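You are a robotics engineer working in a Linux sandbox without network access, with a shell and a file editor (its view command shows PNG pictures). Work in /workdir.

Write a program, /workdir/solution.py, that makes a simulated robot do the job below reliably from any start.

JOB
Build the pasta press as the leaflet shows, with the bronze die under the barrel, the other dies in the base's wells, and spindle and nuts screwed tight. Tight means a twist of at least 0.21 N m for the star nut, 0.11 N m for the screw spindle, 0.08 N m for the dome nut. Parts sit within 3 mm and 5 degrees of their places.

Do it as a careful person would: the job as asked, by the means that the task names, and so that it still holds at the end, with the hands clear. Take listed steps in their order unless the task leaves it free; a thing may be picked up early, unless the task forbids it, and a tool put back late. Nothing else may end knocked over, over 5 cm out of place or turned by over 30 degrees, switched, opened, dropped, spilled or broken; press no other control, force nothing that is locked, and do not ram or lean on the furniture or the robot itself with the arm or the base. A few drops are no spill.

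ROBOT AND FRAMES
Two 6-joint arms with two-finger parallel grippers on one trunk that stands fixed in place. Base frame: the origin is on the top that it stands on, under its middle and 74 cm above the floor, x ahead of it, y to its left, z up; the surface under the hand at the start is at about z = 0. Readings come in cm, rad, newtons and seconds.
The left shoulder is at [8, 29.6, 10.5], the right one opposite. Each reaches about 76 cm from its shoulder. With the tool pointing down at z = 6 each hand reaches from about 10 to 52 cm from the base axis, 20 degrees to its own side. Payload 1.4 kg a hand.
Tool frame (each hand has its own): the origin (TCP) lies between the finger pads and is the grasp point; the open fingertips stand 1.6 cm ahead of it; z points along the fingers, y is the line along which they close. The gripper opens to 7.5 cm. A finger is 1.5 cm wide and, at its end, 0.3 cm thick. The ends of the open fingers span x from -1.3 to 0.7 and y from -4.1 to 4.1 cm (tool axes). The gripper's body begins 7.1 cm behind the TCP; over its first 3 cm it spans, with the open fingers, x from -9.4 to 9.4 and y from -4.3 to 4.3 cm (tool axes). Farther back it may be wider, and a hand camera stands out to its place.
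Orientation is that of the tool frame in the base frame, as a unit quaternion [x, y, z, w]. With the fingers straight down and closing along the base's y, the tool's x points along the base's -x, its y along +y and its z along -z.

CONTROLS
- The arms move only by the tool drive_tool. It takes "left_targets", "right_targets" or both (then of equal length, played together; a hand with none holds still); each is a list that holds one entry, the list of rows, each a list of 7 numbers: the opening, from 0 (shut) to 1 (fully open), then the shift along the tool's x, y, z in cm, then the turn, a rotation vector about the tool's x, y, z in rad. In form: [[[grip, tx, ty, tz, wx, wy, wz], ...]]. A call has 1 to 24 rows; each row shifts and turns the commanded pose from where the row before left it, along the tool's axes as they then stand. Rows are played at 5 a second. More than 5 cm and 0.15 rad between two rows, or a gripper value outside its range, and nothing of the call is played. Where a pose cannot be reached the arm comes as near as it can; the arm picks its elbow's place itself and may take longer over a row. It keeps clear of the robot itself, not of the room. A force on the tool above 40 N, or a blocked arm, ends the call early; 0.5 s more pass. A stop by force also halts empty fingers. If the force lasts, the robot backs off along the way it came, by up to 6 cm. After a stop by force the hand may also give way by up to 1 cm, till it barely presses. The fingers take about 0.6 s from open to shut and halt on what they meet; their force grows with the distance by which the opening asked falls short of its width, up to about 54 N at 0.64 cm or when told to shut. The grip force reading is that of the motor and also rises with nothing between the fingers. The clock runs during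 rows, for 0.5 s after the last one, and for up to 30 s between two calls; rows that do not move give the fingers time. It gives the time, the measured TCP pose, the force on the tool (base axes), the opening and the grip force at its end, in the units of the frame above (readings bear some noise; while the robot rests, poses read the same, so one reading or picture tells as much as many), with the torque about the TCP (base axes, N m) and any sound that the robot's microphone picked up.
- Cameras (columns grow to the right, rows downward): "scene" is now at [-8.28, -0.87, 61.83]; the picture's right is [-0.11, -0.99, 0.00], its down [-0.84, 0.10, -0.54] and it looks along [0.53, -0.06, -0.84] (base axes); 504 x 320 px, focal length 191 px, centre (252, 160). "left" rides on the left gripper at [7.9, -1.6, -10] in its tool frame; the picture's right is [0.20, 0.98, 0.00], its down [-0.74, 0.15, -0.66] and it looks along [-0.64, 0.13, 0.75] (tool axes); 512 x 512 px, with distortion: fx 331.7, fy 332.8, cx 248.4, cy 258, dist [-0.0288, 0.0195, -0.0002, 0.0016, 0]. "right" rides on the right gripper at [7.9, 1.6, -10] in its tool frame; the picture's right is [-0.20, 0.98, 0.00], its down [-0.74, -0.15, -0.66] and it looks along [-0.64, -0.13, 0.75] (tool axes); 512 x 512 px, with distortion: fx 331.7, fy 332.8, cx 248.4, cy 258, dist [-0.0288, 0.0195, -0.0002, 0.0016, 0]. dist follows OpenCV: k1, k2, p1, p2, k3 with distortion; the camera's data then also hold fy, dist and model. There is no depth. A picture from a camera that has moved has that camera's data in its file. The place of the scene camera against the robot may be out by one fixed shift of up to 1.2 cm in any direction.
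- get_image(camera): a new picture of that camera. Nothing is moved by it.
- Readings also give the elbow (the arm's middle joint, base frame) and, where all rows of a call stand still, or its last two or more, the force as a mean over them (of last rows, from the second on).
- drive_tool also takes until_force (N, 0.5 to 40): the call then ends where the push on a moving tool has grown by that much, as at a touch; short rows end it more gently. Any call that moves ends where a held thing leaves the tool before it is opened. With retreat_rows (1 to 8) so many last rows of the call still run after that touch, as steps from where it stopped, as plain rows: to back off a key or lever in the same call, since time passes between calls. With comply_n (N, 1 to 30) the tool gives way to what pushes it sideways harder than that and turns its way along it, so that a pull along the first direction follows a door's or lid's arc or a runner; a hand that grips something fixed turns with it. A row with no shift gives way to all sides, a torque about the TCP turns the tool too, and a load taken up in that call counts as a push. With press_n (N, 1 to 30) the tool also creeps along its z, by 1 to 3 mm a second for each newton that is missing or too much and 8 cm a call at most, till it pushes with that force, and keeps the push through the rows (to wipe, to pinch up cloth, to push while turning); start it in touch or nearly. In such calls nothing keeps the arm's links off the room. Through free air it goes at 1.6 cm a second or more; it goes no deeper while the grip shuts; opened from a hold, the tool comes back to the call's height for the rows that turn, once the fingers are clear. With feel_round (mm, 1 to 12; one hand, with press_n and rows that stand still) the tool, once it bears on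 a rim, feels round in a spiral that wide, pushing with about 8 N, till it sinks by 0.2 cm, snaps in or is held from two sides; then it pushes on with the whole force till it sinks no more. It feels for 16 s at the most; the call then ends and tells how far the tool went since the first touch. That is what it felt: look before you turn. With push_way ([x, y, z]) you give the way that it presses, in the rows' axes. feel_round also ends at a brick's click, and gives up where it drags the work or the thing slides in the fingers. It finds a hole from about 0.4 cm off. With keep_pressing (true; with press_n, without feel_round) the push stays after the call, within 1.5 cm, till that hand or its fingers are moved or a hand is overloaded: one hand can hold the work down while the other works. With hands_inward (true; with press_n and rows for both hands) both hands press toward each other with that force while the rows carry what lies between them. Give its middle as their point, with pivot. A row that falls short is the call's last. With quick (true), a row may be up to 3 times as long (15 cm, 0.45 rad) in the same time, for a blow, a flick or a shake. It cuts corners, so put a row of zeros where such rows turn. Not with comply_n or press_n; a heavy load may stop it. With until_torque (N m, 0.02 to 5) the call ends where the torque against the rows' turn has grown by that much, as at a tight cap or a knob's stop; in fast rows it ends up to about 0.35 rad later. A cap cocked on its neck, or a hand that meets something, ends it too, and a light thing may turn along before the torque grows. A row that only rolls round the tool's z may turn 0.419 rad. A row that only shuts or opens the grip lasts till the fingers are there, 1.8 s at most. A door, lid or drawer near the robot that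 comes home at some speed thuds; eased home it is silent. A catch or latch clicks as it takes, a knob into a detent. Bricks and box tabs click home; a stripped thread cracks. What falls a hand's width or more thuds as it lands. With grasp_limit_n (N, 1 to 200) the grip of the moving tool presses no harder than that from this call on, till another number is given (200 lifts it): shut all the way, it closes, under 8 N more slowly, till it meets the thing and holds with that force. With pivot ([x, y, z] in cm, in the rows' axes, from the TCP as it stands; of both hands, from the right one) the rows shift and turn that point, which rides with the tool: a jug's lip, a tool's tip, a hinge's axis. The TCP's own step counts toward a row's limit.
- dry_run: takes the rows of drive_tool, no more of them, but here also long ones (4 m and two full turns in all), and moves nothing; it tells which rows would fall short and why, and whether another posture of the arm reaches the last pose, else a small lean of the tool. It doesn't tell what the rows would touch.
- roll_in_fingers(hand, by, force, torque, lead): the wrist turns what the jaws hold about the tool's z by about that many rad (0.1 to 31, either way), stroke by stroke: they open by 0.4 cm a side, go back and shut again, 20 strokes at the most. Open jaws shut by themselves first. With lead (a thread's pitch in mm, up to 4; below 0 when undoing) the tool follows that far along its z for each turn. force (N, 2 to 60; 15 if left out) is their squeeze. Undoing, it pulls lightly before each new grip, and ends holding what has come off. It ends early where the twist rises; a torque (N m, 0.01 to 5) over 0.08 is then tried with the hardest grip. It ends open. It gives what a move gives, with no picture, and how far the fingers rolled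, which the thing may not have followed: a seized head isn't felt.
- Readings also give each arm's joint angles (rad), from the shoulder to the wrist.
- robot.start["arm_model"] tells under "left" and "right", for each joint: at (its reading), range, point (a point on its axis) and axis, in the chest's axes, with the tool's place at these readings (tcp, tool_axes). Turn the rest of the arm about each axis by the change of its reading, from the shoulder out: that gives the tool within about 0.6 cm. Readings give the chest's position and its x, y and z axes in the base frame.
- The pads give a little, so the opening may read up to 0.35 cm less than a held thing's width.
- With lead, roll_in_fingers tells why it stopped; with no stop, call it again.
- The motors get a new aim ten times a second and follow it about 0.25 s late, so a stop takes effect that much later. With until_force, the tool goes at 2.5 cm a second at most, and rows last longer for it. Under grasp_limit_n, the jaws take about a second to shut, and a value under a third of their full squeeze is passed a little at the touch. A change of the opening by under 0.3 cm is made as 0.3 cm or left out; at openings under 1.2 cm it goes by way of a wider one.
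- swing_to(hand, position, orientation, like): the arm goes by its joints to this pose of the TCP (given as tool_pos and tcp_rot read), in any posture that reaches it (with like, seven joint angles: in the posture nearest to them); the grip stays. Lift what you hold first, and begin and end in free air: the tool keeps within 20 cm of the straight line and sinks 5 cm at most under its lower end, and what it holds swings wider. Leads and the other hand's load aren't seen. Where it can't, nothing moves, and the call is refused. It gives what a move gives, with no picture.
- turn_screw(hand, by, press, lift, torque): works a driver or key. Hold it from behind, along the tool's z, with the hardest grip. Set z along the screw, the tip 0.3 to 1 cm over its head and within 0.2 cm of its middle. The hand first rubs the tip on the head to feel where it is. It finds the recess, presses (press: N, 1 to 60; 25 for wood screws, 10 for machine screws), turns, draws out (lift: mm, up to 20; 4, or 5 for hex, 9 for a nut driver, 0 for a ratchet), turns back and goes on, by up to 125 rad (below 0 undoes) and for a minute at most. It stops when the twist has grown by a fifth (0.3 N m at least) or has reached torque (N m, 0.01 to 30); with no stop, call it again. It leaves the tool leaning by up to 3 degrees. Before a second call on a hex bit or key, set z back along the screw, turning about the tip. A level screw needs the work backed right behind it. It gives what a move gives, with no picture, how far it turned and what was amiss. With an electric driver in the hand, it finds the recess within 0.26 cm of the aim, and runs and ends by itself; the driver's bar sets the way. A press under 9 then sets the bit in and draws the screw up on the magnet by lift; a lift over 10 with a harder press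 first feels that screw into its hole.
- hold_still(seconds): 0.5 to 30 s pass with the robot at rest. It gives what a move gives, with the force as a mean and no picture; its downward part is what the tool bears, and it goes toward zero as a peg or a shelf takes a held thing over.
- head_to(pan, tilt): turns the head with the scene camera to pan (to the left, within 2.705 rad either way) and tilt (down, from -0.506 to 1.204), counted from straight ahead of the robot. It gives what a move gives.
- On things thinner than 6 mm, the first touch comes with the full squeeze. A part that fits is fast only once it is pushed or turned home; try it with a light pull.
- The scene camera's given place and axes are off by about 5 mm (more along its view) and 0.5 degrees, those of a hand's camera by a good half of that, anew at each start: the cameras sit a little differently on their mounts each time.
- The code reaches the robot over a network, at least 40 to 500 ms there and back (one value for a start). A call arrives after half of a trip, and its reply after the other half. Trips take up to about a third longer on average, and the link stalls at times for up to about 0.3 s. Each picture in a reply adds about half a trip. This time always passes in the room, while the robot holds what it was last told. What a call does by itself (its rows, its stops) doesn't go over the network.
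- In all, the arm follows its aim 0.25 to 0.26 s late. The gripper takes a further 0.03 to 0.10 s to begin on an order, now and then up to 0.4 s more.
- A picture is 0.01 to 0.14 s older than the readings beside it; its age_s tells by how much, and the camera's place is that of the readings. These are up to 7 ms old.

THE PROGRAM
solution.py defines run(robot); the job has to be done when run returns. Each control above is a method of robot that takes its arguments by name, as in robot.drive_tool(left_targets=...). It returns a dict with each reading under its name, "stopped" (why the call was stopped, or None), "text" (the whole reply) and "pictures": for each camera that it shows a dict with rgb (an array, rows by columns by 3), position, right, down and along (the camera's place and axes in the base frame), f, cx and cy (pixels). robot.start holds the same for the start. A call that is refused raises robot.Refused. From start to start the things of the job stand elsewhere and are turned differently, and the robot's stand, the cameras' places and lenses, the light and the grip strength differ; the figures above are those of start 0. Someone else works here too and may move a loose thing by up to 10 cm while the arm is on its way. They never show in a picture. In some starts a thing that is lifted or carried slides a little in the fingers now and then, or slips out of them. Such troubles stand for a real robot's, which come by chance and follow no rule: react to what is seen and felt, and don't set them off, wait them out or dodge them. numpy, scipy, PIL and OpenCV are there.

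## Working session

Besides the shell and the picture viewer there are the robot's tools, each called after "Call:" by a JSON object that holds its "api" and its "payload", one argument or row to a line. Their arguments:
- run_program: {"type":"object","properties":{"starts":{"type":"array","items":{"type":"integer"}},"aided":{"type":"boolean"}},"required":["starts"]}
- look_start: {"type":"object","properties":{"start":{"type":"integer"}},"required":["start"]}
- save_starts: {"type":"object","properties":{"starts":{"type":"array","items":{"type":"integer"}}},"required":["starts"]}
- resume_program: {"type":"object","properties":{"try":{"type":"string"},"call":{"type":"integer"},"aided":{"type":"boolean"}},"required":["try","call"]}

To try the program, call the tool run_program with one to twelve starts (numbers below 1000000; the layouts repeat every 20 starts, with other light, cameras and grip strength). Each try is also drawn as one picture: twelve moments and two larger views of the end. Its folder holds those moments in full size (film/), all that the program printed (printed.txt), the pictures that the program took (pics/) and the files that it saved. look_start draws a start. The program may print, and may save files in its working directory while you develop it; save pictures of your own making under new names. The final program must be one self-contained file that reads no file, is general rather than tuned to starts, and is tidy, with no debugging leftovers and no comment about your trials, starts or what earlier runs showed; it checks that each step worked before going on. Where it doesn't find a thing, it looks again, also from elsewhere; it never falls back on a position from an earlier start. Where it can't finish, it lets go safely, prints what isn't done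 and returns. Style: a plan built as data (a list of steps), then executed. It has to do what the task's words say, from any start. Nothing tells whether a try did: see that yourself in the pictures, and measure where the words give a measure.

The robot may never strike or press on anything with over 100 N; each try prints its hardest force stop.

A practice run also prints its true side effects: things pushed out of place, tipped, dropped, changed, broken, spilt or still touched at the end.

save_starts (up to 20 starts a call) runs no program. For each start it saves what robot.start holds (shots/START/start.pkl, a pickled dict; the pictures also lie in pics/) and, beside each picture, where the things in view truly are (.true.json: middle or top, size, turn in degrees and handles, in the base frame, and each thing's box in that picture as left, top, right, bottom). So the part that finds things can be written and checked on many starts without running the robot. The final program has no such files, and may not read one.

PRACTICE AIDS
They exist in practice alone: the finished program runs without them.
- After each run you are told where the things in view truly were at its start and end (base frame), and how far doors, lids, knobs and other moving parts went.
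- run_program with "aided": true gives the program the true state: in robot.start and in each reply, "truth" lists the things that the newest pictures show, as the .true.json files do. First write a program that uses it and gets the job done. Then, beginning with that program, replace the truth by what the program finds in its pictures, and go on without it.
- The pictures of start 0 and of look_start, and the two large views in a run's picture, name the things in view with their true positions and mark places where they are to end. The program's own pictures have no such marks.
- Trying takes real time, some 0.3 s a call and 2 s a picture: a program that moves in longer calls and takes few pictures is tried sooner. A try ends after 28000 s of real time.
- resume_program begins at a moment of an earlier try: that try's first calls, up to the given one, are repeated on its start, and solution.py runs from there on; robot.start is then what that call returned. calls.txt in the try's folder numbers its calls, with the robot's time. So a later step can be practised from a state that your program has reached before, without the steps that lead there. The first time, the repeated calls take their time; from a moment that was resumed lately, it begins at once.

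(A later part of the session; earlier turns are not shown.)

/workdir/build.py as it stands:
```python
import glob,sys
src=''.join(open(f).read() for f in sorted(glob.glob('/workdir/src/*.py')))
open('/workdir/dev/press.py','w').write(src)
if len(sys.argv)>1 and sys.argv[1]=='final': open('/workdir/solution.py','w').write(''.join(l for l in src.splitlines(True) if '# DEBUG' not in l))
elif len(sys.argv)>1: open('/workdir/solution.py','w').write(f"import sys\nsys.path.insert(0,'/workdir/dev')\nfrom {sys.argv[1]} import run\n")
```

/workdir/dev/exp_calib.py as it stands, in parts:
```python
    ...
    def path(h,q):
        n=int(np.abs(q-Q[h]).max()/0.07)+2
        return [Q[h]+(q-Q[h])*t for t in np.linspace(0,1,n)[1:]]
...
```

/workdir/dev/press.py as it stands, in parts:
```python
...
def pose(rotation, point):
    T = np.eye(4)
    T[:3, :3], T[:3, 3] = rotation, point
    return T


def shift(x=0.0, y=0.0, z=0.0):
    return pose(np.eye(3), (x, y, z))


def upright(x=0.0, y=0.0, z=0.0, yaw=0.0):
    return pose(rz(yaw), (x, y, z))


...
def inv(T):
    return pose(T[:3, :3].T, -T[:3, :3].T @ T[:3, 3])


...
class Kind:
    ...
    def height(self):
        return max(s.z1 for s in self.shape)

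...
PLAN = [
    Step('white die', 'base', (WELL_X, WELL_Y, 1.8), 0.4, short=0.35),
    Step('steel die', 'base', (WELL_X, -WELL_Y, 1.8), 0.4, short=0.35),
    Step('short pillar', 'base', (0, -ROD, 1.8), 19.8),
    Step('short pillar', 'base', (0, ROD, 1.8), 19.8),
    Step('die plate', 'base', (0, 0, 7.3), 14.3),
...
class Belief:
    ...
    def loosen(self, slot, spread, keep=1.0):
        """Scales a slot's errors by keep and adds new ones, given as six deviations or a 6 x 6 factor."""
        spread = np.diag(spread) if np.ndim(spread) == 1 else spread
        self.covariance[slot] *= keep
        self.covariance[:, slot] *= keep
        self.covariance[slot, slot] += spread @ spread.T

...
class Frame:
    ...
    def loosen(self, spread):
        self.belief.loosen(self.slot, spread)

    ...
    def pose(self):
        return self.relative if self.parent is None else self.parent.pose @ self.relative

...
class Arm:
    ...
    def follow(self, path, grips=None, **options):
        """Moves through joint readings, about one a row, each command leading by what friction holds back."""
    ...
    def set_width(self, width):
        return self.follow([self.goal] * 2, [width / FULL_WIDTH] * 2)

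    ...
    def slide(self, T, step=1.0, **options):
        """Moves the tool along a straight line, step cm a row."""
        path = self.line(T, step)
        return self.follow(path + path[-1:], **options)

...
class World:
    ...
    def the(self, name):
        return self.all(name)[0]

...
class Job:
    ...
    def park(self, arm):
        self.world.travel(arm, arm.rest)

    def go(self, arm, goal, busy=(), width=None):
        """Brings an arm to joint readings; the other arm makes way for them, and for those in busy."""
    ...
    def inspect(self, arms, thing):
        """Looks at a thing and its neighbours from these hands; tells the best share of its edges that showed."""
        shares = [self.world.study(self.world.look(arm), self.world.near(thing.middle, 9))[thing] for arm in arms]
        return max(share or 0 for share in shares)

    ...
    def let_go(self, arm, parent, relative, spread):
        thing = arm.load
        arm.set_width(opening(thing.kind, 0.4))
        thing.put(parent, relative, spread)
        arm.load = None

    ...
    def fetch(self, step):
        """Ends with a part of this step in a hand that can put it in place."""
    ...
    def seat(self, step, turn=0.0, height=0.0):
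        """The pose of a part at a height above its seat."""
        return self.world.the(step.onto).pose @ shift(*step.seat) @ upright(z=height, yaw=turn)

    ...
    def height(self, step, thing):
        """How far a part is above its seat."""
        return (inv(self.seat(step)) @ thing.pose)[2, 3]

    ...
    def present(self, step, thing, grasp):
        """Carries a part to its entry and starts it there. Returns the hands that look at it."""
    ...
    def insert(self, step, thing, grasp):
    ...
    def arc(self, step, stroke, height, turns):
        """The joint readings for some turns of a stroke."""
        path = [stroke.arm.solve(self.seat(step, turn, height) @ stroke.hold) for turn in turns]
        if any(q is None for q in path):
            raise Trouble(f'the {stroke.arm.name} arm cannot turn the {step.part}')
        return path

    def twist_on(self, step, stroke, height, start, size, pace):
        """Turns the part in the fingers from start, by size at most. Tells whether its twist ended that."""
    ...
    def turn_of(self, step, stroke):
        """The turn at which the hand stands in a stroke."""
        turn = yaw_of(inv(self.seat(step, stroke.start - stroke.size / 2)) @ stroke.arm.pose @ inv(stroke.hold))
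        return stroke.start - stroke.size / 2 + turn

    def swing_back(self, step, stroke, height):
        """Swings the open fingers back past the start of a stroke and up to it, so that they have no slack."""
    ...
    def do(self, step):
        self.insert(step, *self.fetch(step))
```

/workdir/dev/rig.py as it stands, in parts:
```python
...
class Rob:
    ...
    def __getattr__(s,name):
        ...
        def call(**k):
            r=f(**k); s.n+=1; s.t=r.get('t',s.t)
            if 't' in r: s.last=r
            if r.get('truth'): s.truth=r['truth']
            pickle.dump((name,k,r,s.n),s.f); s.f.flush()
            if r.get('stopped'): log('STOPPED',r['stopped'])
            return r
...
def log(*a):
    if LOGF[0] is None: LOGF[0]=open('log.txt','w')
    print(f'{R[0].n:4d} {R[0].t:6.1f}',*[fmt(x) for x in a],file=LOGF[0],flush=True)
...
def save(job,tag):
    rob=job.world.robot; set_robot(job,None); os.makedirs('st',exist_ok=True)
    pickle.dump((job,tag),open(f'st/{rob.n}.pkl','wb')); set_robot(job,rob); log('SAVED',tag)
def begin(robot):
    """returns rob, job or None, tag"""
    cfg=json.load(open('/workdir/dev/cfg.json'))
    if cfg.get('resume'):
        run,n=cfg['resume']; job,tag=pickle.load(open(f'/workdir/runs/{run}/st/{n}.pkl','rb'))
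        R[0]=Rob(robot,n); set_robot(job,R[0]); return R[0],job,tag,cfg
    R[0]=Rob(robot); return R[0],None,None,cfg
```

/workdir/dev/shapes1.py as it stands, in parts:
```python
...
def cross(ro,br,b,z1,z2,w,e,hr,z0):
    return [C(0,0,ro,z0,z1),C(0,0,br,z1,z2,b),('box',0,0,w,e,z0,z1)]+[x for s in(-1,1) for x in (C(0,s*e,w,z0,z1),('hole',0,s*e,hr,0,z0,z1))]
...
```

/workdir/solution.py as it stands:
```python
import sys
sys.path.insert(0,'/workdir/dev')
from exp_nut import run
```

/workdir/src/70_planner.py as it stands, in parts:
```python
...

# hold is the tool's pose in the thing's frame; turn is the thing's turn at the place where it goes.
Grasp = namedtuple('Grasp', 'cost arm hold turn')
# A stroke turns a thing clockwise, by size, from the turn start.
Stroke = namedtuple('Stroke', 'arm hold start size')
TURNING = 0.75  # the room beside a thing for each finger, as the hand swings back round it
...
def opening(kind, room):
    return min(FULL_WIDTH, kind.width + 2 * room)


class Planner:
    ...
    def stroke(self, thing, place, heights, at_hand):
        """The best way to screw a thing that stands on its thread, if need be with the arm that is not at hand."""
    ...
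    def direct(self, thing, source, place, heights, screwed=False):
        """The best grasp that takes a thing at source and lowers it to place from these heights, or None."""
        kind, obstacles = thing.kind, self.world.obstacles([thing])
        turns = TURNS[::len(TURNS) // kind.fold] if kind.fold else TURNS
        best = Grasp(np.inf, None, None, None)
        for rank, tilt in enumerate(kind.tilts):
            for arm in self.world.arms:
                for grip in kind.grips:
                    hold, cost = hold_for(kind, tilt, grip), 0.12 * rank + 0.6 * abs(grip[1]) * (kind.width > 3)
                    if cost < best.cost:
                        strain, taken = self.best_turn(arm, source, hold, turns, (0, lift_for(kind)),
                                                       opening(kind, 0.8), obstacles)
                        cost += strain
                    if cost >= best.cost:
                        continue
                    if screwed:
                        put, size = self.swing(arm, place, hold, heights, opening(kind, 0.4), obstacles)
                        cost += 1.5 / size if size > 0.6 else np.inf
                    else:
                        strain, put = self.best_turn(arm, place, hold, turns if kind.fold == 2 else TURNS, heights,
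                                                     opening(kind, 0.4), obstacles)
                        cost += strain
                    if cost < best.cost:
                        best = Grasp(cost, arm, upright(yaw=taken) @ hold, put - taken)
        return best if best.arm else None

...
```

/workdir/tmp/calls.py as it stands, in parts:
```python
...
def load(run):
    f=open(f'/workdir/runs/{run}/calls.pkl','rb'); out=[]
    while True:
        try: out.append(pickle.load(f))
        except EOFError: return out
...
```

```bash
cd /workdir; grep -v "look\|approach" runs/023_start101/log.txt | cut -c1-300
```

```text
 521 1091.2 miss [-0.1 0.4 -0.5 mm 0.0 0.1 0.2 deg] sd [0.3 0.2 0.2 mm 0.3 0.3 0.4 deg]
 522 1094.8 in 0.28
 524 1094.8 seen [0.3 0.1 2.8 mm 0.2 -0.3 0.3 deg]
 524 1094.8 truth [([34.3, 4.0, 21.9], 20.9, -117.0, 0)]
 525 1099.7 False
 528 1101.9 truth [([34.3, 4.0, 21.9], 20.9, -174.0, 0)] 0.76
 530 1110.7    travel right [-0.3 0.6 -1.5 mm -0.2 -0.3 -0.3 deg]
 530 1110.7 left 40.00 110.00
 532 1120.5    travel left [0.6 -0.8 -2.0 mm 0.2 0.0 0.1 deg]
 533 1122.4    back [0.4 -0.2 -0.5 mm -0.1 0.3 -0.2 deg]
 535 1127.7 stroke 0 False 109.07 [-6.5, 0.4, -1.0] [0.32, -0.13, 0.1] 2.77 []
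 536 1132.6    back [-1.3 0.8 1.9 mm -0.2 -0.0 0.1 deg]
 538 1137.9 stroke 1 False 109.05 [-5.7, -0.2, 0.9] [0.22, -0.04, 0.11] 2.79 []
 539 1143.2    back [-0.2 -0.3 1.0 mm -0.1 -0.0 -0.2 deg]
 541 1148.0 stroke 2 False 108.44 [-6.1, 0.8, -0.6] [0.56, 0.07, 0.11] 2.77 []
 542 1152.9    back [0.1 0.2 -0.1 mm -0.0 0.1 0.1 deg]
 545 1157.8     0.61 0.63 [([34.3, 4.0, 21.8], 20.8, 83.0, 0)]
 545 1157.8 stroke 3 False 108.13 [-5.0, 0.7, 0.5] [0.28, 0.12, 0.1] 2.79 []
 546 1163.8    back [1.3 -0.0 0.6 mm -0.0 0.2 0.1 deg]
 548 1168.6 stroke 4 False 108.74 [-6.2, 1.0, 1.0] [0.36, -0.05, 0.08] 2.77 []
 549 1173.5    back [-0.3 -0.1 -0.0 mm 0.2 0.0 -0.0 deg]
 551 1179.3 stroke 5 False 109.08 [-5.2, 0.4, 0.1] [0.61, 0.34, 0.1] 2.77 []
 552 1184.2    back [-0.5 0.2 0.6 mm -0.1 -0.1 -0.1 deg]
 554 1190.2 stroke 6 False 109.20 [-5.9, 0.2, -0.1] [0.41, 0.26, 0.1] 2.77 []
 555 1195.1    back [0.9 -0.3 0.7 mm -0.3 -0.1 0.1 deg]
 558 1200.4     0.46 0.47 [([34.3, 4.0, 21.6], 20.6, -35.0, 0)]
 558 1200.4 stroke 7 False 109.28 [-6.8, 0.6, 0.5] [0.12, -0.13, 0.07] 2.77 []
 559 1205.9    back [0.0 0.1 0.1 mm -0.1 0.3 0.1 deg]
 561 1211.7 stroke 8 False 108.90 [-6.0, 0.9, 0.2] [0.39, 0.29, 0.1] 2.77 []
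 562 1216.6    back [1.5 -0.5 1.2 mm -0.1 0.2 0.3 deg]
 564 1221.4 stroke 9 False 108.91 [-6.1, 0.2, 0.1] [0.43, -0.05, 0.09] 2.77 []
 565 1226.3    back [-0.6 0.1 -0.3 mm 0.2 0.1 -0.1 deg]
 567 1231.1 stroke 10 False 108.63 [-5.7, 0.4, 0.9] [0.37, 0.13, 0.09] 2.75 []
 568 1236.0    back [-0.2 -0.2 0.8 mm 0.1 0.1 0.1 deg]
 571 1241.3     0.31 0.31 [([34.3, 4.0, 21.4], 20.4, -155.0, 0)]
 571 1241.3 stroke 11 False 109.06 [-6.6, 1.9, 0.5] [0.24, -0.12, 0.1] 2.77 []
 572 1246.8    back [0.3 -0.7 0.5 mm -0.1 0.1 0.0 deg]
 574 1251.9 stroke 12 False 109.00 [-5.9, 1.3, 0.7] [0.36, 0.05, 0.12] 2.79 []
 575 1256.8    back [0.7 -0.0 1.3 mm -0.2 -0.1 -0.1 deg]
 577 1262.0 stroke 13 False 108.72 [-5.7, 2.1, 0.2] [0.05, -0.04, 0.05] 2.99 []
 578 1267.0    back [-0.1 -0.1 -0.4 mm -0.2 -0.1 0.1 deg]
 579 1268.3 SAVED (<press.Thing object at 0x7feef6785940>, Stroke(arm=<press.Arm object at 0x7feef67857f0>, hold=array([[-0.66, -0.5 ,  0.56, -0.5 ],
       [-0.38,  0.87,  0.32, -0.29],
       [-0.64,  0.  , -0.77,  2.17],
       [ 0.  ,  0.  ,  0.  ,  1.  ]]), start=np.float64(5.934119456780721), size=np.float64(1.9198621771937625)), np.float64(0.22983222712379686))
 580 1272.2 stroke 14 False 108.80 [-6.2, 1.5, 0.3] [0.14, 0.09, 0.1] 3.04 []
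 581 1277.7    back [-0.2 0.2 -0.1 mm 0.1 0.1 0.1 deg]
 582 1279.1 SAVED (<press.Thing object at 0x7feef6785940>, Stroke(arm=<press.Arm object at 0x7feef67857f0>, hold=array([[-0.66, -0.5 ,  0.56, -0.5 ],
       [-0.38,  0.87,  0.32, -0.29],
       [-0.64,  0.  , -0.77,  2.17],
       [ 0.  ,  0.  ,  0.  ,  1.  ]]), start=np.float64(5.934119456780721), size=np.float64(1.9198621771937625)), np.float64(0.19205607262422394))
 585 1286.3     0.15 0.16 [([34.3, 4.0, 21.3], 20.3, 105.0, 0)]
 585 1286.3 stroke 15 False 109.43 [-6.8, 0.9, -0.4] [0.2, -0.04, 0.11] 3.15 []
 586 1292.0    back [0.3 -0.3 1.5 mm -0.0 0.1 0.1 deg]
 587 1293.1 SAVED (<press.Thing object at 0x7feef6785940>, Stroke(arm=<press.Arm object at 0x7feef67857f0>, hold=array([[-0.66, -0.5 ,  0.56, -0.5 ],
       [-0.38,  0.87,  0.32, -0.29],
       [-0.64,  0.  , -0.77,  2.17],
       [ 0.  ,  0.  ,  0.  ,  1.  ]]), start=np.float64(5.934119456780721), size=np.float64(1.9198621771937625)), np.float64(0.1540586983226561))
 589 1300.2 stroke 16 False 109.61 [-6.5, 1.6, -0.2] [0.1, 0.01, 0.08] 3.17 []
 590 1305.2    back [-0.1 -0.2 -0.2 mm 0.1 -0.0 0.2 deg]
 591 1306.5 SAVED (<press.Thing object at 0x7feef6785940>, Stroke(arm=<press.Arm object at 0x7feef67857f0>, hold=array([[-0.66, -0.5 ,  0.56, -0.5 ],
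       [-0.38,  0.87,  0.32, -0.29],
       [-0.64,  0.  , -0.77,  2.17],
       [ 0.  ,  0.  ,  0.  ,  1.  ]]), start=np.float64(5.934119456780721), size=np.float64(1.9198621771937625)), np.float64(0.1160013437861739))
 593 1313.7 stroke 17 False 109.40 [-5.4, 1.4, 0.9] [0.21, 0.02, 0.09] 2.77 []
 594 1319.0    back [1.0 -0.7 1.2 mm -0.4 0.3 0.3 deg]
 595 1320.4 SAVED (<press.Thing object at 0x7feef6785940>, Stroke(arm=<press.Arm object at 0x7feef67857f0>, hold=array([[-0.66, -0.5 ,  0.56, -0.5 ],
       [-0.38,  0.87,  0.32, -0.29],
       [-0.64,  0.  , -0.77,  2.17],
       [ 0.  ,  0.  ,  0.  ,  1.  ]]), start=np.float64(5.934119456780721), size=np.float64(1.9198621771937625)), np.float64(0.07801545145330872))
 596 1325.9 STOPPED stopped in row 16 (left hand): the torque grew by the amount asked; the commanded pose is now the measured one
 597 1325.9     0.06 0.05 [([34.3, 4.0, 21.2], 20.2, -152.0, 0)]
 597 1325.9 stroke 18 True 57.01 [-0.1, -0.7, -0.4] [0.14, -0.23, 0.04] 3.01 []
 597 1325.9 SAVED (<press.Thing object at 0x7feef6785940>, Stroke(arm=<press.Arm object at 0x7feef67857f0>, hold=array([[-0.66, -0.5 ,  0.56, -0.5 ],
       [-0.38,  0.87,  0.32, -0.29],
       [-0.64,  0.  , -0.77,  2.17],
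       [ 0.  ,  0.  ,  0.  ,  1.  ]]), start=np.float64(5.934119456780721), size=np.float64(1.9198621771937625)), np.float64(0.058220757241601015))
 598 1328.0 STOPPED stopped in row 4 (left hand): the torque grew by the amount asked; the commanded pose is now the measured one
 599 1328.0 more 0.33 0.77 [0.1, -0.17, 0.12] 3.01 [] [([34.3, 4.0, 21.2], 20.2, -153.0, 0)] [([31.0, 10.0, 10.8], 0.0, -87.0, 0)]
 600 1330.1 STOPPED stopped in row 4 (left hand): the torque grew by the amount asked; the commanded pose is now the measured one
 601 1330.1 more 0.33 0.94 [0.22, -0.2, 0.13] 3.01 [] [([34.3, 4.0, 21.2], 20.2, -154.0, 0)] [([31.0, 10.0, 10.8], 0.0, -87.0, 0)]
 603 1334.3 more 0.50 13.66 [0.25, -0.27, 0.83] 3.01 [] [([34.3, 4.0, 21.2], 20.2, -168.0, 0)] [([31.0, 10.0, 10.8], 0.0, -87.0, 0)]
 605 1338.0 more 0.70 12.97 [0.13, -0.51, 1.13] 3.01 [] [([34.3, 4.0, 21.2], 20.2, 180.0, 0)] [([31.0, 10.0, 10.8], 0.0, -87.0, 0)]
 607 1341.7 more 1.00 12.50 [0.22, -0.21, 1.11] 3.12 [] [([34.3, 4.0, 21.2], 20.2, 174.0, 0)] [([31.0, 10.0, 10.8], 0.0, -87.0, 0)]
 609 1345.4 more 1.40 14.85 [0.08, -0.31, 0.71] 3.17 [] [([34.3, 4.0, 21.2], 20.2, 173.0, 0)] [([31.0, 10.0, 10.8], 0.0, -87.0, 0)]
 609 1345.4 Traceback (most recent call last):
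  File "/workdir/dev/exp_nut.py", line 29, in run
    try: arm.follow(job.arc(step,s,h,y0-np.arange(1,13)*0.025),until_torque=lim)
                    ~~~~~~~^^^^^^^^^^^^^^^^^^^^^^^^^^^^^^^^^^^
  File "/workdir/dev/press.py", line 1604, in arc
    raise Trouble(f'the {stroke.arm.name} arm cannot turn the {step.part}')
press.Trouble: the left arm cannot turn the star nut
```

```bash
cd /workdir && ls -la --time-style=full-iso runs/023_start101 runs/023_start101/ov | cut -c24-120 | head -40; cat runs/023_start101/printed.txt | head; tail -3 runs/023_start101/calls.txt; ls runs/023_start101/pics | head -3; ls -la --time-style=full-iso runs/023_start101/pics | tail -3; nproc; uptime; ps aux --sort=-%cpu | head -5
```

```text
nt     4096 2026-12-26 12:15:07.718268709 +0000 .
nt     4096 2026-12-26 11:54:39.282268709 +0000 ..
nt 16144563 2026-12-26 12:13:17.954268709 +0000 calls.pkl
nt    13796 1970-01-01 00:00:00.000000000 +0000 calls.txt
nt     4096 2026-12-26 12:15:07.682268709 +0000 film
nt  1033594 1970-01-01 00:00:00.000000000 +0000 film.png
nt     9594 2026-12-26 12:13:18.306268709 +0000 log.txt
nt   174327 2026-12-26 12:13:18.302268709 +0000 looks.pkl
nt     4096 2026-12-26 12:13:18.298268709 +0000 ov
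nt     4096 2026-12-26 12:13:17.935526075 +0000 pics
nt        0 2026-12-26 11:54:39.940365517 +0000 printed.txt
nt       69 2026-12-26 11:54:39.288484701 +0000 solution.py
nt     4096 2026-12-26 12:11:59.210268709 +0000 st



t   4096 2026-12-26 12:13:18.298268709 +0000 .
t   4096 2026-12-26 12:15:07.718268709 +0000 ..
t 150127 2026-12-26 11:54:44.782315664 +0000 0517.jpg
t 128273 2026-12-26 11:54:48.307320201 +0000 0518.jpg
t 149767 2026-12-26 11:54:56.770268709 +0000 0520.jpg
t 122476 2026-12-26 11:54:59.678268709 +0000 0521.jpg
t 151621 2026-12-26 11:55:14.246268709 +0000 0523.jpg
t 123507 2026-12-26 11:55:21.018268709 +0000 0524.jpg
t 146697 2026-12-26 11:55:52.823250720 +0000 0527.jpg
t 126790 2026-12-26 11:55:54.799244395 +0000 0528.jpg
t 155880 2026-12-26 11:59:22.938268709 +0000 0545.jpg
t 152566 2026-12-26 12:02:51.494423825 +0000 0558.jpg
t 153462 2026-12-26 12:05:50.258268709 +0000 0571.jpg
t 155196 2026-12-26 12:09:19.538268709 +0000 0585.jpg
t 141469 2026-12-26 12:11:59.206268709 +0000 0597.jpg
t 141147 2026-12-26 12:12:08.930268709 +0000 0599.jpg
t 143904 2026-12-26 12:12:19.870268709 +0000 0601.jpg
t 142401 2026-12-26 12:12:36.654268709 +0000 0603.jpg
t 140332 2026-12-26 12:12:49.686268709 +0000 0605.jpg
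t 150497 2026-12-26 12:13:03.346268709 +0000 0607.jpg
t 149136 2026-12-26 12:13:18.302268709 +0000 0609.jpg
607 1341.8 s get_image
608 1345.4 s drive_tool
609 1345.6 s get_image
575_right.json
575_right.png
576_left.json
-rw-r--r-- 1 agent agent 385223 1970-01-01 00:00:00.000000000 +0000 670_left.png
-rw-r--r-- 1 agent agent    277 1970-01-01 00:00:00.000000000 +0000 672_left.json
-rw-r--r-- 1 agent agent 384401 1970-01-01 00:00:00.000000000 +0000 672_left.png
2
 12:15:52 up  3:56,  0 users,  load average: 0.07, 0.02, 0.00
USER       PID %CPU %MEM    VSZ   RSS TTY      STAT START   TIME COMMAND
root      4500  0.2  0.0      0     0 ?        I    11:53   0:02 [kdamond.0]
root         1  0.1  0.2  62224 11348 ?        S<Ll 08:19   0:22 /process_api --firecracker-init --addr 0.0.0.0:2024 --max-ws-buffer-size 32768 --block-local-connections --log-vsock-port 5002 --control-vsock-port 5001 --listen-vsock-port 2024 --tcp-readiness-only --auth-required
root      1832  0.0  0.0      0     0 ?        I    09:07   0:01 [kworker/1:2-virtio_vsock]
```

```bash
cd /workdir
cat > tmp/speed.py <<'E'
import sys,os,glob,re
for run in sys.argv[1:]:
    t={}
    for l in open(f'/workdir/runs/{run}/log.txt'):
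        m=re.match(r'\s*(\d+)\s+([\d.]+) ',l)
        if m: t[int(m[1])]=float(m[2])
    fs=sorted(glob.glob(f'/workdir/runs/{run}/st/*.pkl'),key=os.path.getmtime); o=sorted(glob.glob(f'/workdir/runs/{run}/ov/*.jpg'))
    pts=[(int(os.path.basename(f)[:-4]),os.path.getmtime(f)) for f in [o[0]]+fs+[o[-1]]]
    print(run,'first look after',round(pts[0][1]-os.path.getmtime(f'/workdir/runs/{run}/solution.py')))
    for (a,ta),(b,tb) in zip(pts,pts[1:]):
        if t[b]>t[a]: print(' ',a,b,'sim',round(t[b]-t[a]),'real',round(tb-ta),'pics',sum(a<int(os.path.basename(f)[:-4])<=b for f in o))
E
python3 tmp/speed.py 019_start101 020_start101 021_start101 022_start101
```

```text
019_start101 first look after 17
  19 47 sim 68 real 115 pics 11
  47 80 sim 82 real 154 pics 12
  80 112 sim 71 real 128 pics 12
  112 160 sim 104 real 178 pics 16
020_start101 first look after 493
  165 214 sim 84 real 178 pics 23
  214 243 sim 63 real 89 pics 10
  243 281 sim 82 real 156 pics 12
  281 317 sim 73 real 136 pics 12
  317 349 sim 68 real 109 pics 10
  349 375 sim 50 real 81 pics 10
  375 413 sim 70 real 142 pics 14
  413 451 sim 69 real 151 pics 14
  451 478 sim 47 real 97 pics 10
021_start101 first look after 1029
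  482 516 sim 69 real 126 pics 9
  516 596 sim 186 real 718 pics 18
022_start101 first look after 121
  517 539 sim 42 real 126 pics 10
  539 551 sim 24 real 137 pics 6
```

```bash
cd /workdir && python3 - <<'E'
s=open('dev/rig.py').read()
s=s.replace("r=f(**k); s.n+=1;","t0=time.time(); r=f(**k); r['real']=time.time()-t0; s.n+=1;")
open('dev/rig.py','w').write(s)
s=open('src/70_planner.py').read()
s=s.replace("""# hold is the tool's pose in the thing's frame; turn is the thing's turn at the place where it goes.
Grasp = namedtuple('Grasp', 'cost arm hold turn')""","""# hold is the tool's pose in the thing's frame; turn is the thing's turn at the place where it goes,
# and swing is how far it can be screwed in from there.
Grasp = namedtuple('Grasp', 'cost arm hold turn swing')""")
s=s.replace("best = Grasp(np.inf, None, None, None)","best, size = Grasp(np.inf, None, None, None, None), 0.0")
s=s.replace("put - taken)","put - taken, size)")
open('src/70_planner.py','w').write(s)
E
cat > dev/exp_sp.py <<'E'
from rig import *
def tr(rob,name):
    return [(t['centre'],t['foot_top_z'][0],t['yaw'],t['tilt']) for t in rob.truth if t['name']==name and t['centre'][2]>10]
def extra(r): return [l for l in r['text'].split('\n') if not l.startswith(('t:','left_','right_','chest','head pan')) and 'joints allow' not in l and not l.startswith('stopped')]
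def tz(job,step,arm):
    r=job.world.robot.last; d=(arm.pose[:3,3]-job.seat(step)[:3,3])/100
    return r[arm.name+'_wrist_torque'][2]+np.cross(d,r[arm.name+'_force'])[2]
def screw(job,rob,step,thing,grasp,name,limit=60):
    w=job.world; arm=grasp.arm; turn=grasp.turn
    eyes=job.present(step,thing,grasp); log('truth',tr(rob,name),job.height(step,thing)); save(job,('entered',thing,grasp,eyes))
    for k in range(6):
        h=job.height(step,thing)
        if h<step.entry-0.9+0.3 and step.entry<2: break
        try: arm.slide(job.seat(step,turn,h-0.8)@inv(thing.relative),step=0.3)
        except Halted: pass
        job.inspect(eyes,thing); log('down',h,job.height(step,thing),rob.last[arm.name+'_force'],tr(rob,name))
        if job.height(step,thing)>h-0.4: break
    h=job.height(step,thing); s=Stroke(arm,inv(thing.relative),turn,min(grasp.swing,1.5))
    log(job.twist_on(step,s,h-0.3,s.start,s.size,0.1),s.size); job.inspect(eyes,thing); log('truth',tr(rob,name),job.height(step,thing),extra(rob.last))
    h=job.height(step,thing)
    job.let_go(arm,w.the(step.onto),shift(*step.seat)@upright(z=h,yaw=turn-1),[.05,.05,.2,.02,.02,.1]); job.inspect(eyes,thing); log('truth',tr(rob,name),job.height(step,thing))
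    if len(eyes)>1: job.park(eyes[1])
    h=job.height(step,thing); s=None
    for n in range(limit):
        if s is None or h<planned-0.7:
            s=job.planner.stroke(thing,job.seat(step),(max(h-0.8,0),h),arm); planned=h
            if s.arm is not arm: job.park(arm)
            arm.set_width(opening(thing.kind,TURNING))
            arm=s.arm; log(arm.name,np.degrees(np.arccos(-s.hold[2,2])),np.degrees(s.size))
            job.go(arm,job.arc(step,s,h,[s.start])[0],width=opening(thing.kind,TURNING))
        job.swing_back(step,s,h); arm.follow([arm.goal],[0.0])
        stop=job.twist_on(step,s,h,s.start,s.size,0.135 if h>0.15 else 0.07); r=rob.last
        done=s.start-job.turn_of(step,s); h-=step.pitch*done/2/np.pi
        log('stroke',n,stop,np.degrees(done),r[arm.name+'_force'],tz(job,step,arm),r[arm.name+'_grip_width'],extra(r))
        if stop or n%3==0:
            thing.loosen([0,0,.15,0,0,.5]); job.inspect([arm],thing); log('   ',h,job.height(step,thing),tr(rob,name),tr(rob,'nylon piston')); h=job.height(step,thing)
        if stop: break
    save(job,('stopped',thing,s,h))
    y=job.turn_of(step,s); y0=y
    for k in range(12):
        y-=0.035
        try: arm.follow(job.arc(step,s,h,[y,y]))
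        except Trouble as e: log(e); break
        r=rob.last; log('more',np.degrees(y0-job.turn_of(step,s)),tz(job,step,arm),r[arm.name+'_grip_width'],extra(r))
        if tz(job,step,arm)>0.1+4*step.tight: break
    job.inspect([arm],thing); log(job.height(step,thing),tr(rob,name))
    arm.set_width(opening(thing.kind,TURNING)); thing.mounted=True
def run(robot):
    rob,job,k,cfg=begin(robot); w=job.world
    for a in w.arms: a.adrift=getattr(a,'adrift',True)
    try:
        step=PLAN[15]; screw(job,rob,step,*job.fetch(step),'screw spindle',40); save(job,16)
        job.do(PLAN[16]); log(tr(rob,'hand wheel')); save(job,17)
        step=PLAN[17]; screw(job,rob,step,*job.fetch(step),'dome nut',30); save(job,18)
    except Exception: log(traceback.format_exc()[-900:])
E
echo '{"resume":["020_start101",478]}' > dev/cfg.json; python3 build.py exp_sp; cat dev/fake.py; git -C /workdir status 2>/dev/null | head -1; grep -n "adrift\|fix" runs/021_start101/solution.py; python3 - <<'E'
import sys,pickle; sys.path.insert(0,'/workdir/dev')
from rig import *
job,tag=pickle.load(open('/workdir/runs/020_start101/st/478.pkl','rb'))
w=job.world
print([(t.name,t.pose[:3,3].round(1).tolist()) for t in w.things])
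for k in (15,):
    step=PLAN[k]; place=w.the(step.onto).pose@shift(*step.seat); t=w.the(step.part); g=job.planner.direct(t,t.pose,place,step.heights,True); print(g.cost,g.arm.name,g.swing)
E
```

```text
"""kinematic stand-in for the robot: no pictures, exact following"""
import pickle, numpy as np
from press import *
class Fake:
    class Refused(Exception): pass
    def __init__(s,n):
        s.start=pickle.load(open(f'/workdir/shots/{n}/start.pkl','rb')); s.t=0; s.calls=0
        import json; s.start['truth']=json.load(open(f'/workdir/shots/{n}/pics/000_scene.true.json'))['things']
        s.T={h:pose(Rotation.from_quat(s.start[h+'_tcp_rot']).as_matrix(),s.start[h+'_tool_pos']) for h in SIDES}; s.w={h:7.5 for h in SIDES}
        s.q={h:joints_for(SIDES[h],s.T[h]) for h in SIDES}
    def reply(s):
        r={'stopped':None,'pictures':s.start['pictures'],'t':s.t,'text':''}; s.calls+=1; s.t+=.3
        for h in SIDES:
            T=chain(SIDES[h],s.q[h])[0]
            r[h+'_tcp_rot']=Rotation.from_matrix(T[:3,:3]).as_quat(); r[h+'_tool_pos']=T[:3,3]; r[h+'_grip_width']=s.w[h]
            r[h+'_force']=r[h+'_wrist_torque']=r[h+'_mean force']=[0,0,0]
        return r
    def drive_tool(s,**k):
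        for h in SIDES:
            for row in k.get(h+'_targets',[[]])[0]:
                assert norm(row[1:4])<=5 and norm(row[4:])<=.15
                s.T[h]=s.T[h]@pose(Rotation.from_rotvec(row[4:]).as_matrix(),row[1:4]); s.w[h]=row[0]*7.5; s.t+=.2
                q=joints_for(SIDES[h],s.T[h]); s.q[h]=np.clip(s.q[h],q-LAG,q+LAG)
        s.t+=.5; return s.reply()
    def get_image(s,camera): return s.reply()
    def head_to(s,**k): return s.reply()
[('base', [33.7, 10.1, 0.0]), ('die plate', [33.7, 10.1, 7.4]), ('crosshead', [33.8, 10.1, 18.3]), ('bronze die', [33.7, 10.1, 8.2]), ('white die', [26.0, 13.4, 1.9]), ('barrel', [33.9, 10.0, 8.8]), ('piston', [33.8, 10.0, 9.6]), ('wheel', [32.8, -36.0, -0.0]), ('star nut', [18.5, 32.3, 0.0]), ('steel die', [26.5, 6.2, 1.9]), ('dome nut', [24.4, -35.5, 0.0]), ('leaflet', [54.6, -11.6, 0.0]), ('rack', [43.2, 34.2, 0.0]), ('long pillar', [34.1, 3.9, 8.7]), ('short pillar', [34.0, 3.9, 1.8]), ('long pillar', [33.5, 16.3, 8.7]), ('short pillar', [33.4, 16.3, 1.8]), ('washer', [33.9, 3.9, 19.8]), ('washer', [33.4, 16.3, 19.8]), ('spindle', [38.0, 27.4, 0.8]), ('leaflet', [47.7, -9.8, 0.0])]
0.8751872691330816 left 1.7453292519943295
```

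Call:
{"api": "resume_program", "payload": {
  "try": "020_start101",
  "call": 478,
  "aided": true
}}

```text
start 101: the program ran to its end; ended at 1627 s after 272 calls; force stops 0; side effects: pp dome is still touched; picture: runs/024_start101/film.png
truly, at the start (base frame, cm): press base middle [31.0, 10.1, 10.8], turned -87.0 degrees; short pillar middle [42.7, 36.8, 3.6], turned -77.0 degrees; long pillar middle [41.5, 42.2, 5.6], turned -77.0 degrees; brass washer middle [35.5, 40.8, 1.8], turned -77.0 degrees; short pillar middle [45.2, 26.1, 3.6], turned -77.0 degrees; long pillar middle [43.9, 31.4, 5.6], turned -77.0 degrees; brass washer middle [36.7, 35.4, 1.8], turned -77.0 degrees; die plate middle [17.4, -11.3, 0.7], turned -121.0 degrees; crosshead bar middle [13.4, 16.6, 1.1], turned -91.0 degrees; bronze die middle [34.0, -4.5, 0.7], turned -110.0 degrees; white die middle [34.0, -12.7, 0.7], turned -85.0 degrees; brass barrel middle [36.3, -20.2, 3.1], turned -91.0 degrees; nylon piston middle [27.4, -25.3, 2.5], turned -108.0 degrees; hand wheel middle [33.0, -35.9, 1.2], turned -86.0 degrees; star nut middle [18.8, 32.4, 1.0], turned -78.0 degrees; screw spindle middle [38.2, 27.4, 6.8], turned -77.0 degrees
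truly, at the end (base frame, cm): press base middle [31.0, 10.1, 10.8], turned -87.0 degrees; short pillar middle [34.2, 4.0, 4.6], turned -115.0 degrees; long pillar middle [34.3, 4.0, 13.5], turned -110.0 degrees; brass washer middle [34.2, 4.1, 21.8], turned -133.0 degrees; short pillar middle [33.7, 16.4, 4.6], turned 176.0 degrees; long pillar middle [33.7, 16.4, 13.5], turned -67.0 degrees; brass washer middle [33.6, 16.4, 21.7], turned -107.0 degrees; die plate middle [34.0, 10.2, 8.0], turned -87.0 degrees; crosshead bar middle [33.9, 10.3, 21.0], turned -87.0 degrees; white die middle [26.5, 13.4, 2.5], turned -76.0 degrees; steel die middle [26.8, 6.2, 2.5], turned -148.0 degrees; brass barrel middle [34.2, 10.0, 11.8], turned -28.0 degrees; nylon piston middle [34.1, 10.1, 12.1], turned -47.0 degrees; hand wheel middle [33.8, 10.2, 26.2], turned -17.0 degrees; star nut middle [18.8, 32.4, 1.0], turned -78.0 degrees; screw spindle middle [33.9, 10.3, 22.5], turned -57.0 degrees
```

```bash
cd /workdir; grep -v "look\|approach\|travel" runs/024_start101/log.txt | cut -c1-260; python3 tmp/speed.py 024_start101
```

```text
 478 1007.8 direct left 0.88 50.00
 487 1025.0 gripped 3.12 off [1.3 -0.2 0.5 mm -0.1 0.2 -0.1 deg]
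 502 1059.7 miss [-0.8 0.1 -2.8 mm 0.5 0.3 -0.1 deg] sd [0.3 0.3 0.2 mm 0.2 0.2 0.8 deg]
 503 1063.0 in 0.81
 504 1068.2 wiggled 0.80
 506 1068.2 seen [0.6 -0.7 7.6 mm -0.6 0.3 0.0 deg]
 512 1075.8 miss [-0.5 0.4 -0.9 mm 0.5 0.2 0.0 deg] sd [0.3 0.3 0.2 mm 0.2 0.2 0.9 deg]
 513 1079.3 in 0.81
 514 1084.5 wiggled 0.82
 516 1084.5 seen [4.0 -2.9 8.6 mm -2.4 -2.4 0.1 deg]
 523 1093.5 miss [0.7 -0.3 -1.0 mm -0.0 -0.1 -0.0 deg] sd [0.3 0.3 0.2 mm 0.2 0.2 1.0 deg]
 524 1096.9 in 0.55
 525 1102.0 wiggled 0.17
 527 1102.0 seen [0.6 -0.5 1.5 mm -0.2 0.1 -0.0 deg]
 527 1102.0 truth [] 4.80
 527 1102.0 SAVED ('entered', <press.Thing object at 0x7f7e33eaef30>, Grasp(cost=np.float64(0.8751872691330816), arm=<press.Arm object at 0x7f7e33e09940>, hold=array([[-0.6 ,  0.34,  0.72, -0.65],
       [ 0.22,  0.94, -0.26,  0.24],
       [-0.77,  0.  , -0.64,  7.22],
       [ 0.  ,  0.  ,  0.  ,  1.  ]]), turn=np.float64(-5.759586531581288), swing=np.float64(1.7453292519943295)), [<press.Arm object at 0x7f7e33e09940>, <press.Arm object at 0x7f7e33eec7d0>])
 530 1105.2 down 4.80 4.15 [1.5, -4.2, 1.7] []
 533 1108.0 down 4.15 3.34 [1.5, -4.8, 1.7] []
 536 1111.3 down 3.34 2.71 [0.8, -6.0, 1.6] []
 539 1114.4 down 2.71 2.05 [1.1, -4.2, 1.8] []
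 542 1117.2 down 2.05 1.18 [1.0, -5.1, 1.7] []
 545 1120.1 down 1.18 1.19 [1.0, -5.3, 5.0] []
 546 1125.6 False 1.50
 548 1125.6 truth [] 1.14 []
 551 1128.4 truth [] 1.15
 554 1141.1 left 40.00 120.00
 559 1158.3 stroke 0 False 118.55 [-5.4, 0.9, 0.2] 0.08 3.12 []
 560 1158.3     1.05 1.15 [] [([34.1, 10.1, 12.1], 9.6, -47.0, 0)]
 563 1170.6 stroke 1 False 118.54 [-6.1, 1.8, -0.9] 0.12 3.10 []
 566 1181.6 stroke 2 False 118.85 [-5.3, 0.7, -0.8] 0.09 3.10 []
 569 1192.7 stroke 3 False 118.65 [-5.6, 1.4, -0.2] 0.11 3.12 []
 570 1192.7     0.85 0.97 [] [([34.1, 10.1, 12.1], 9.6, -47.0, 0)]
 573 1204.3 stroke 4 False 118.62 [-5.9, 3.0, 0.4] 0.07 3.10 []
 576 1215.2 stroke 5 False 119.76 [-5.2, 0.0, -0.7] 0.10 3.10 []
 579 1226.3 stroke 6 False 119.45 [-4.8, 1.4, 0.0] 0.07 3.10 []
 580 1226.3     0.67 0.80 [] [([34.1, 10.1, 12.1], 9.6, -47.0, 0)]
 583 1238.0 stroke 7 False 119.25 [-5.9, 2.6, 0.7] 0.12 3.10 []
 586 1248.5 stroke 8 False 118.59 [-5.2, 1.4, -0.1] 0.07 3.12 []
 589 1260.0 stroke 9 False 118.52 [-6.6, 1.7, -0.4] 0.13 3.10 []
 590 1260.0     0.50 0.63 [] [([34.1, 10.1, 12.1], 9.6, -47.0, 0)]
 593 1272.1 stroke 10 False 119.38 [-6.0, 1.5, 0.1] 0.09 3.10 []
 596 1283.2 stroke 11 False 119.26 [-6.6, 0.2, 0.5] 0.16 3.12 []
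 597 1285.3 left 40.00 120.00
 602 1303.8 stroke 12 False 119.81 [-5.6, 0.4, 0.6] 0.09 3.12 []
 603 1303.8     0.33 0.43 [] [([34.1, 10.1, 12.1], 9.6, -47.0, 0)]
 606 1316.0 stroke 13 False 118.70 [-5.4, 1.8, 0.1] 0.11 3.12 []
 609 1327.0 stroke 14 False 118.68 [-5.9, 0.9, 0.0] 0.13 3.10 []
 612 1338.5 stroke 15 False 118.53 [-5.2, 1.6, 0.0] 0.13 3.12 []
 613 1338.5     0.13 0.23 [] [([34.1, 10.1, 12.1], 9.6, -47.0, 0)]
 616 1350.5 stroke 16 False 118.36 [-5.5, 1.9, 0.1] 0.15 3.12 []
 619 1362.2 STOPPED stopped in row 13 (left hand): the torque grew by the amount asked; the commanded pose is now the measured one
 619 1362.2 stroke 17 True 45.45 [-0.9, -0.5, 1.3] 0.24 3.10 []
 620 1362.2     0.10 0.10 [] [([34.1, 10.1, 12.1], 9.6, -47.0, 0)]
 620 1362.2 SAVED ('stopped', <press.Thing object at 0x7f7e33eaef30>, Stroke(arm=<press.Arm object at 0x7f7e33e09940>, hold=array([[-0.77,  0.  ,  0.64, -0.58],
       [ 0.  ,  1.  ,  0.  ,  0.  ],
       [-0.64,  0.  , -0.77,  7.32],
       [ 0.  ,  0.  ,  0.  ,  1.  ]]), start=np.float64(0.3490658503988659), size=np.float64(2.0943951023931953)), np.float64(0.10437342707452579))
 621 1364.5 more 0.21 0.51 3.10 []
 622 1365.6 more 0.68 0.85 3.10 []
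 623 1365.6 0.10 []
 624 1368.2 SAVED 16
 624 1368.2 direct right 0.78 50.00
 633 1384.8 gripped 2.51 off [0.3 0.3 -0.4 mm -0.2 0.0 0.2 deg]
 648 1420.7 miss [-1.1 1.6 -0.3 mm 0.1 -0.2 -6.1 deg] sd [0.3 0.9 0.2 mm 0.2 0.4 25.6 deg]
 653 1430.4 miss [0.2 0.6 0.6 mm 0.0 -0.1 -1.8 deg] sd [0.3 0.3 0.2 mm 0.2 0.3 24.0 deg]
 654 1434.4 in -0.22
 656 1434.4 seen [-1.0 1.2 -1.3 mm -0.1 -0.1 -5.6 deg]
 658 1439.9 down [0.0 -1.1 0.3 mm -0.4 -0.7 0.2 deg]
 661 1441.1 check 0.82 [-0.4 -0.1 0.6 mm 0.2 -0.6 -0.0 deg]
 661 1441.1 [([33.9, 10.2, 24.5], 23.3, -18.0, 0)]
 661 1441.1 SAVED 17
 661 1441.1 staged right 0.32 [22.56 -8.41]
 670 1462.0 gripped 2.46 off [0.2 -0.1 -0.2 mm 0.1 0.3 0.0 deg]
 677 1474.6 direct left 0.96 45.00
 688 1500.6 gripped 2.44 off [-0.5 0.3 0.3 mm -0.1 0.0 -0.1 deg]
 698 1524.5 miss [-0.1 -0.4 0.7 mm 0.1 -0.2 4.5 deg] sd [0.4 0.2 0.2 mm 0.4 0.4 14.3 deg]
 699 1529.0 in 0.84
 700 1534.1 wiggled 0.85
 702 1534.1 seen [-3.8 -1.2 9.2 mm 0.9 2.5 11.1 deg]
 708 1542.8 miss [-0.9 -1.1 -0.5 mm -0.1 -0.4 5.3 deg] sd [0.4 0.3 0.2 mm 0.3 0.4 12.2 deg]
 711 1547.7 miss [0.2 0.4 -0.2 mm 0.2 -0.4 3.0 deg] sd [0.3 0.2 0.2 mm 0.3 0.3 11.6 deg]
 712 1552.2 in 0.66
 713 1557.4 wiggled 0.66
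 715 1557.4 seen [-1.0 -0.7 6.6 mm 0.2 1.1 6.6 deg]
 723 1571.2 miss [1.2 -0.1 -7.0 mm -0.4 -1.3 -0.5 deg] sd [0.3 0.3 0.2 mm 0.3 0.4 9.4 deg]
 728 1581.1 miss [1.6 -0.3 -6.3 mm -0.1 -1.2 -0.9 deg] sd [0.3 0.3 0.2 mm 0.3 0.4 8.8 deg]
 733 1590.9 miss [2.5 -1.6 -0.5 mm 0.0 -0.1 0.2 deg] sd [0.5 0.3 0.2 mm 0.3 0.3 8.8 deg]
 734 1595.4 in 0.73
 735 1600.5 wiggled 0.71
 737 1600.5 seen [1.1 -0.3 6.7 mm -0.1 1.0 -2.4 deg]
 745 1614.1 miss [0.8 -0.2 -1.0 mm -0.2 0.0 -0.5 deg] sd [0.4 0.3 0.2 mm 0.3 0.4 8.1 deg]
 746 1618.5 in 0.67
 747 1623.7 wiggled 0.65
 749 1623.7 seen [1.0 0.0 6.6 mm -0.2 0.9 -0.6 deg]
 750 1627.3 Traceback (most recent call last):
  File "/workdir/dev/exp_sp.py", line 54, in run
    step=PLAN[17]; screw(job,rob,step,*job.fetch(step),'dome nut',30); save(job,18)
                   ~~~~~^^^^^^^^^^^^^^^^^^^^^^^^^^^^^^^^^^^^^^^^^^^^^
  File "/workdir/dev/exp_sp.py", line 10, in screw
    eyes=job.present(step,thing,grasp); log('truth',tr(rob,name),job.height(step,thing)); save(job,('entered',thing,grasp,eyes))
  File "/workdir/dev/press.py", line 1578, in present
    self.enter(step, arm, grasp.turn, eyes)
    ~~~~~~~~~~^^^^^^^^^^^^^^^^^^^^^^^^^^^^^
  File "/workdir/dev/press.py", line 1567, in enter
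    raise Trouble(f'the {thing.name} does not go in')
press.Trouble: the dome nut does not go in

024_start101 first look after 14
  482 527 sim 86 real 281 pics 19
  527 620 sim 260 real 930 pics 23
  620 624 sim 6 real 25 pics 1
  624 661 sim 73 real 140 pics 12
  661 749 sim 183 real 610 pics 36
```

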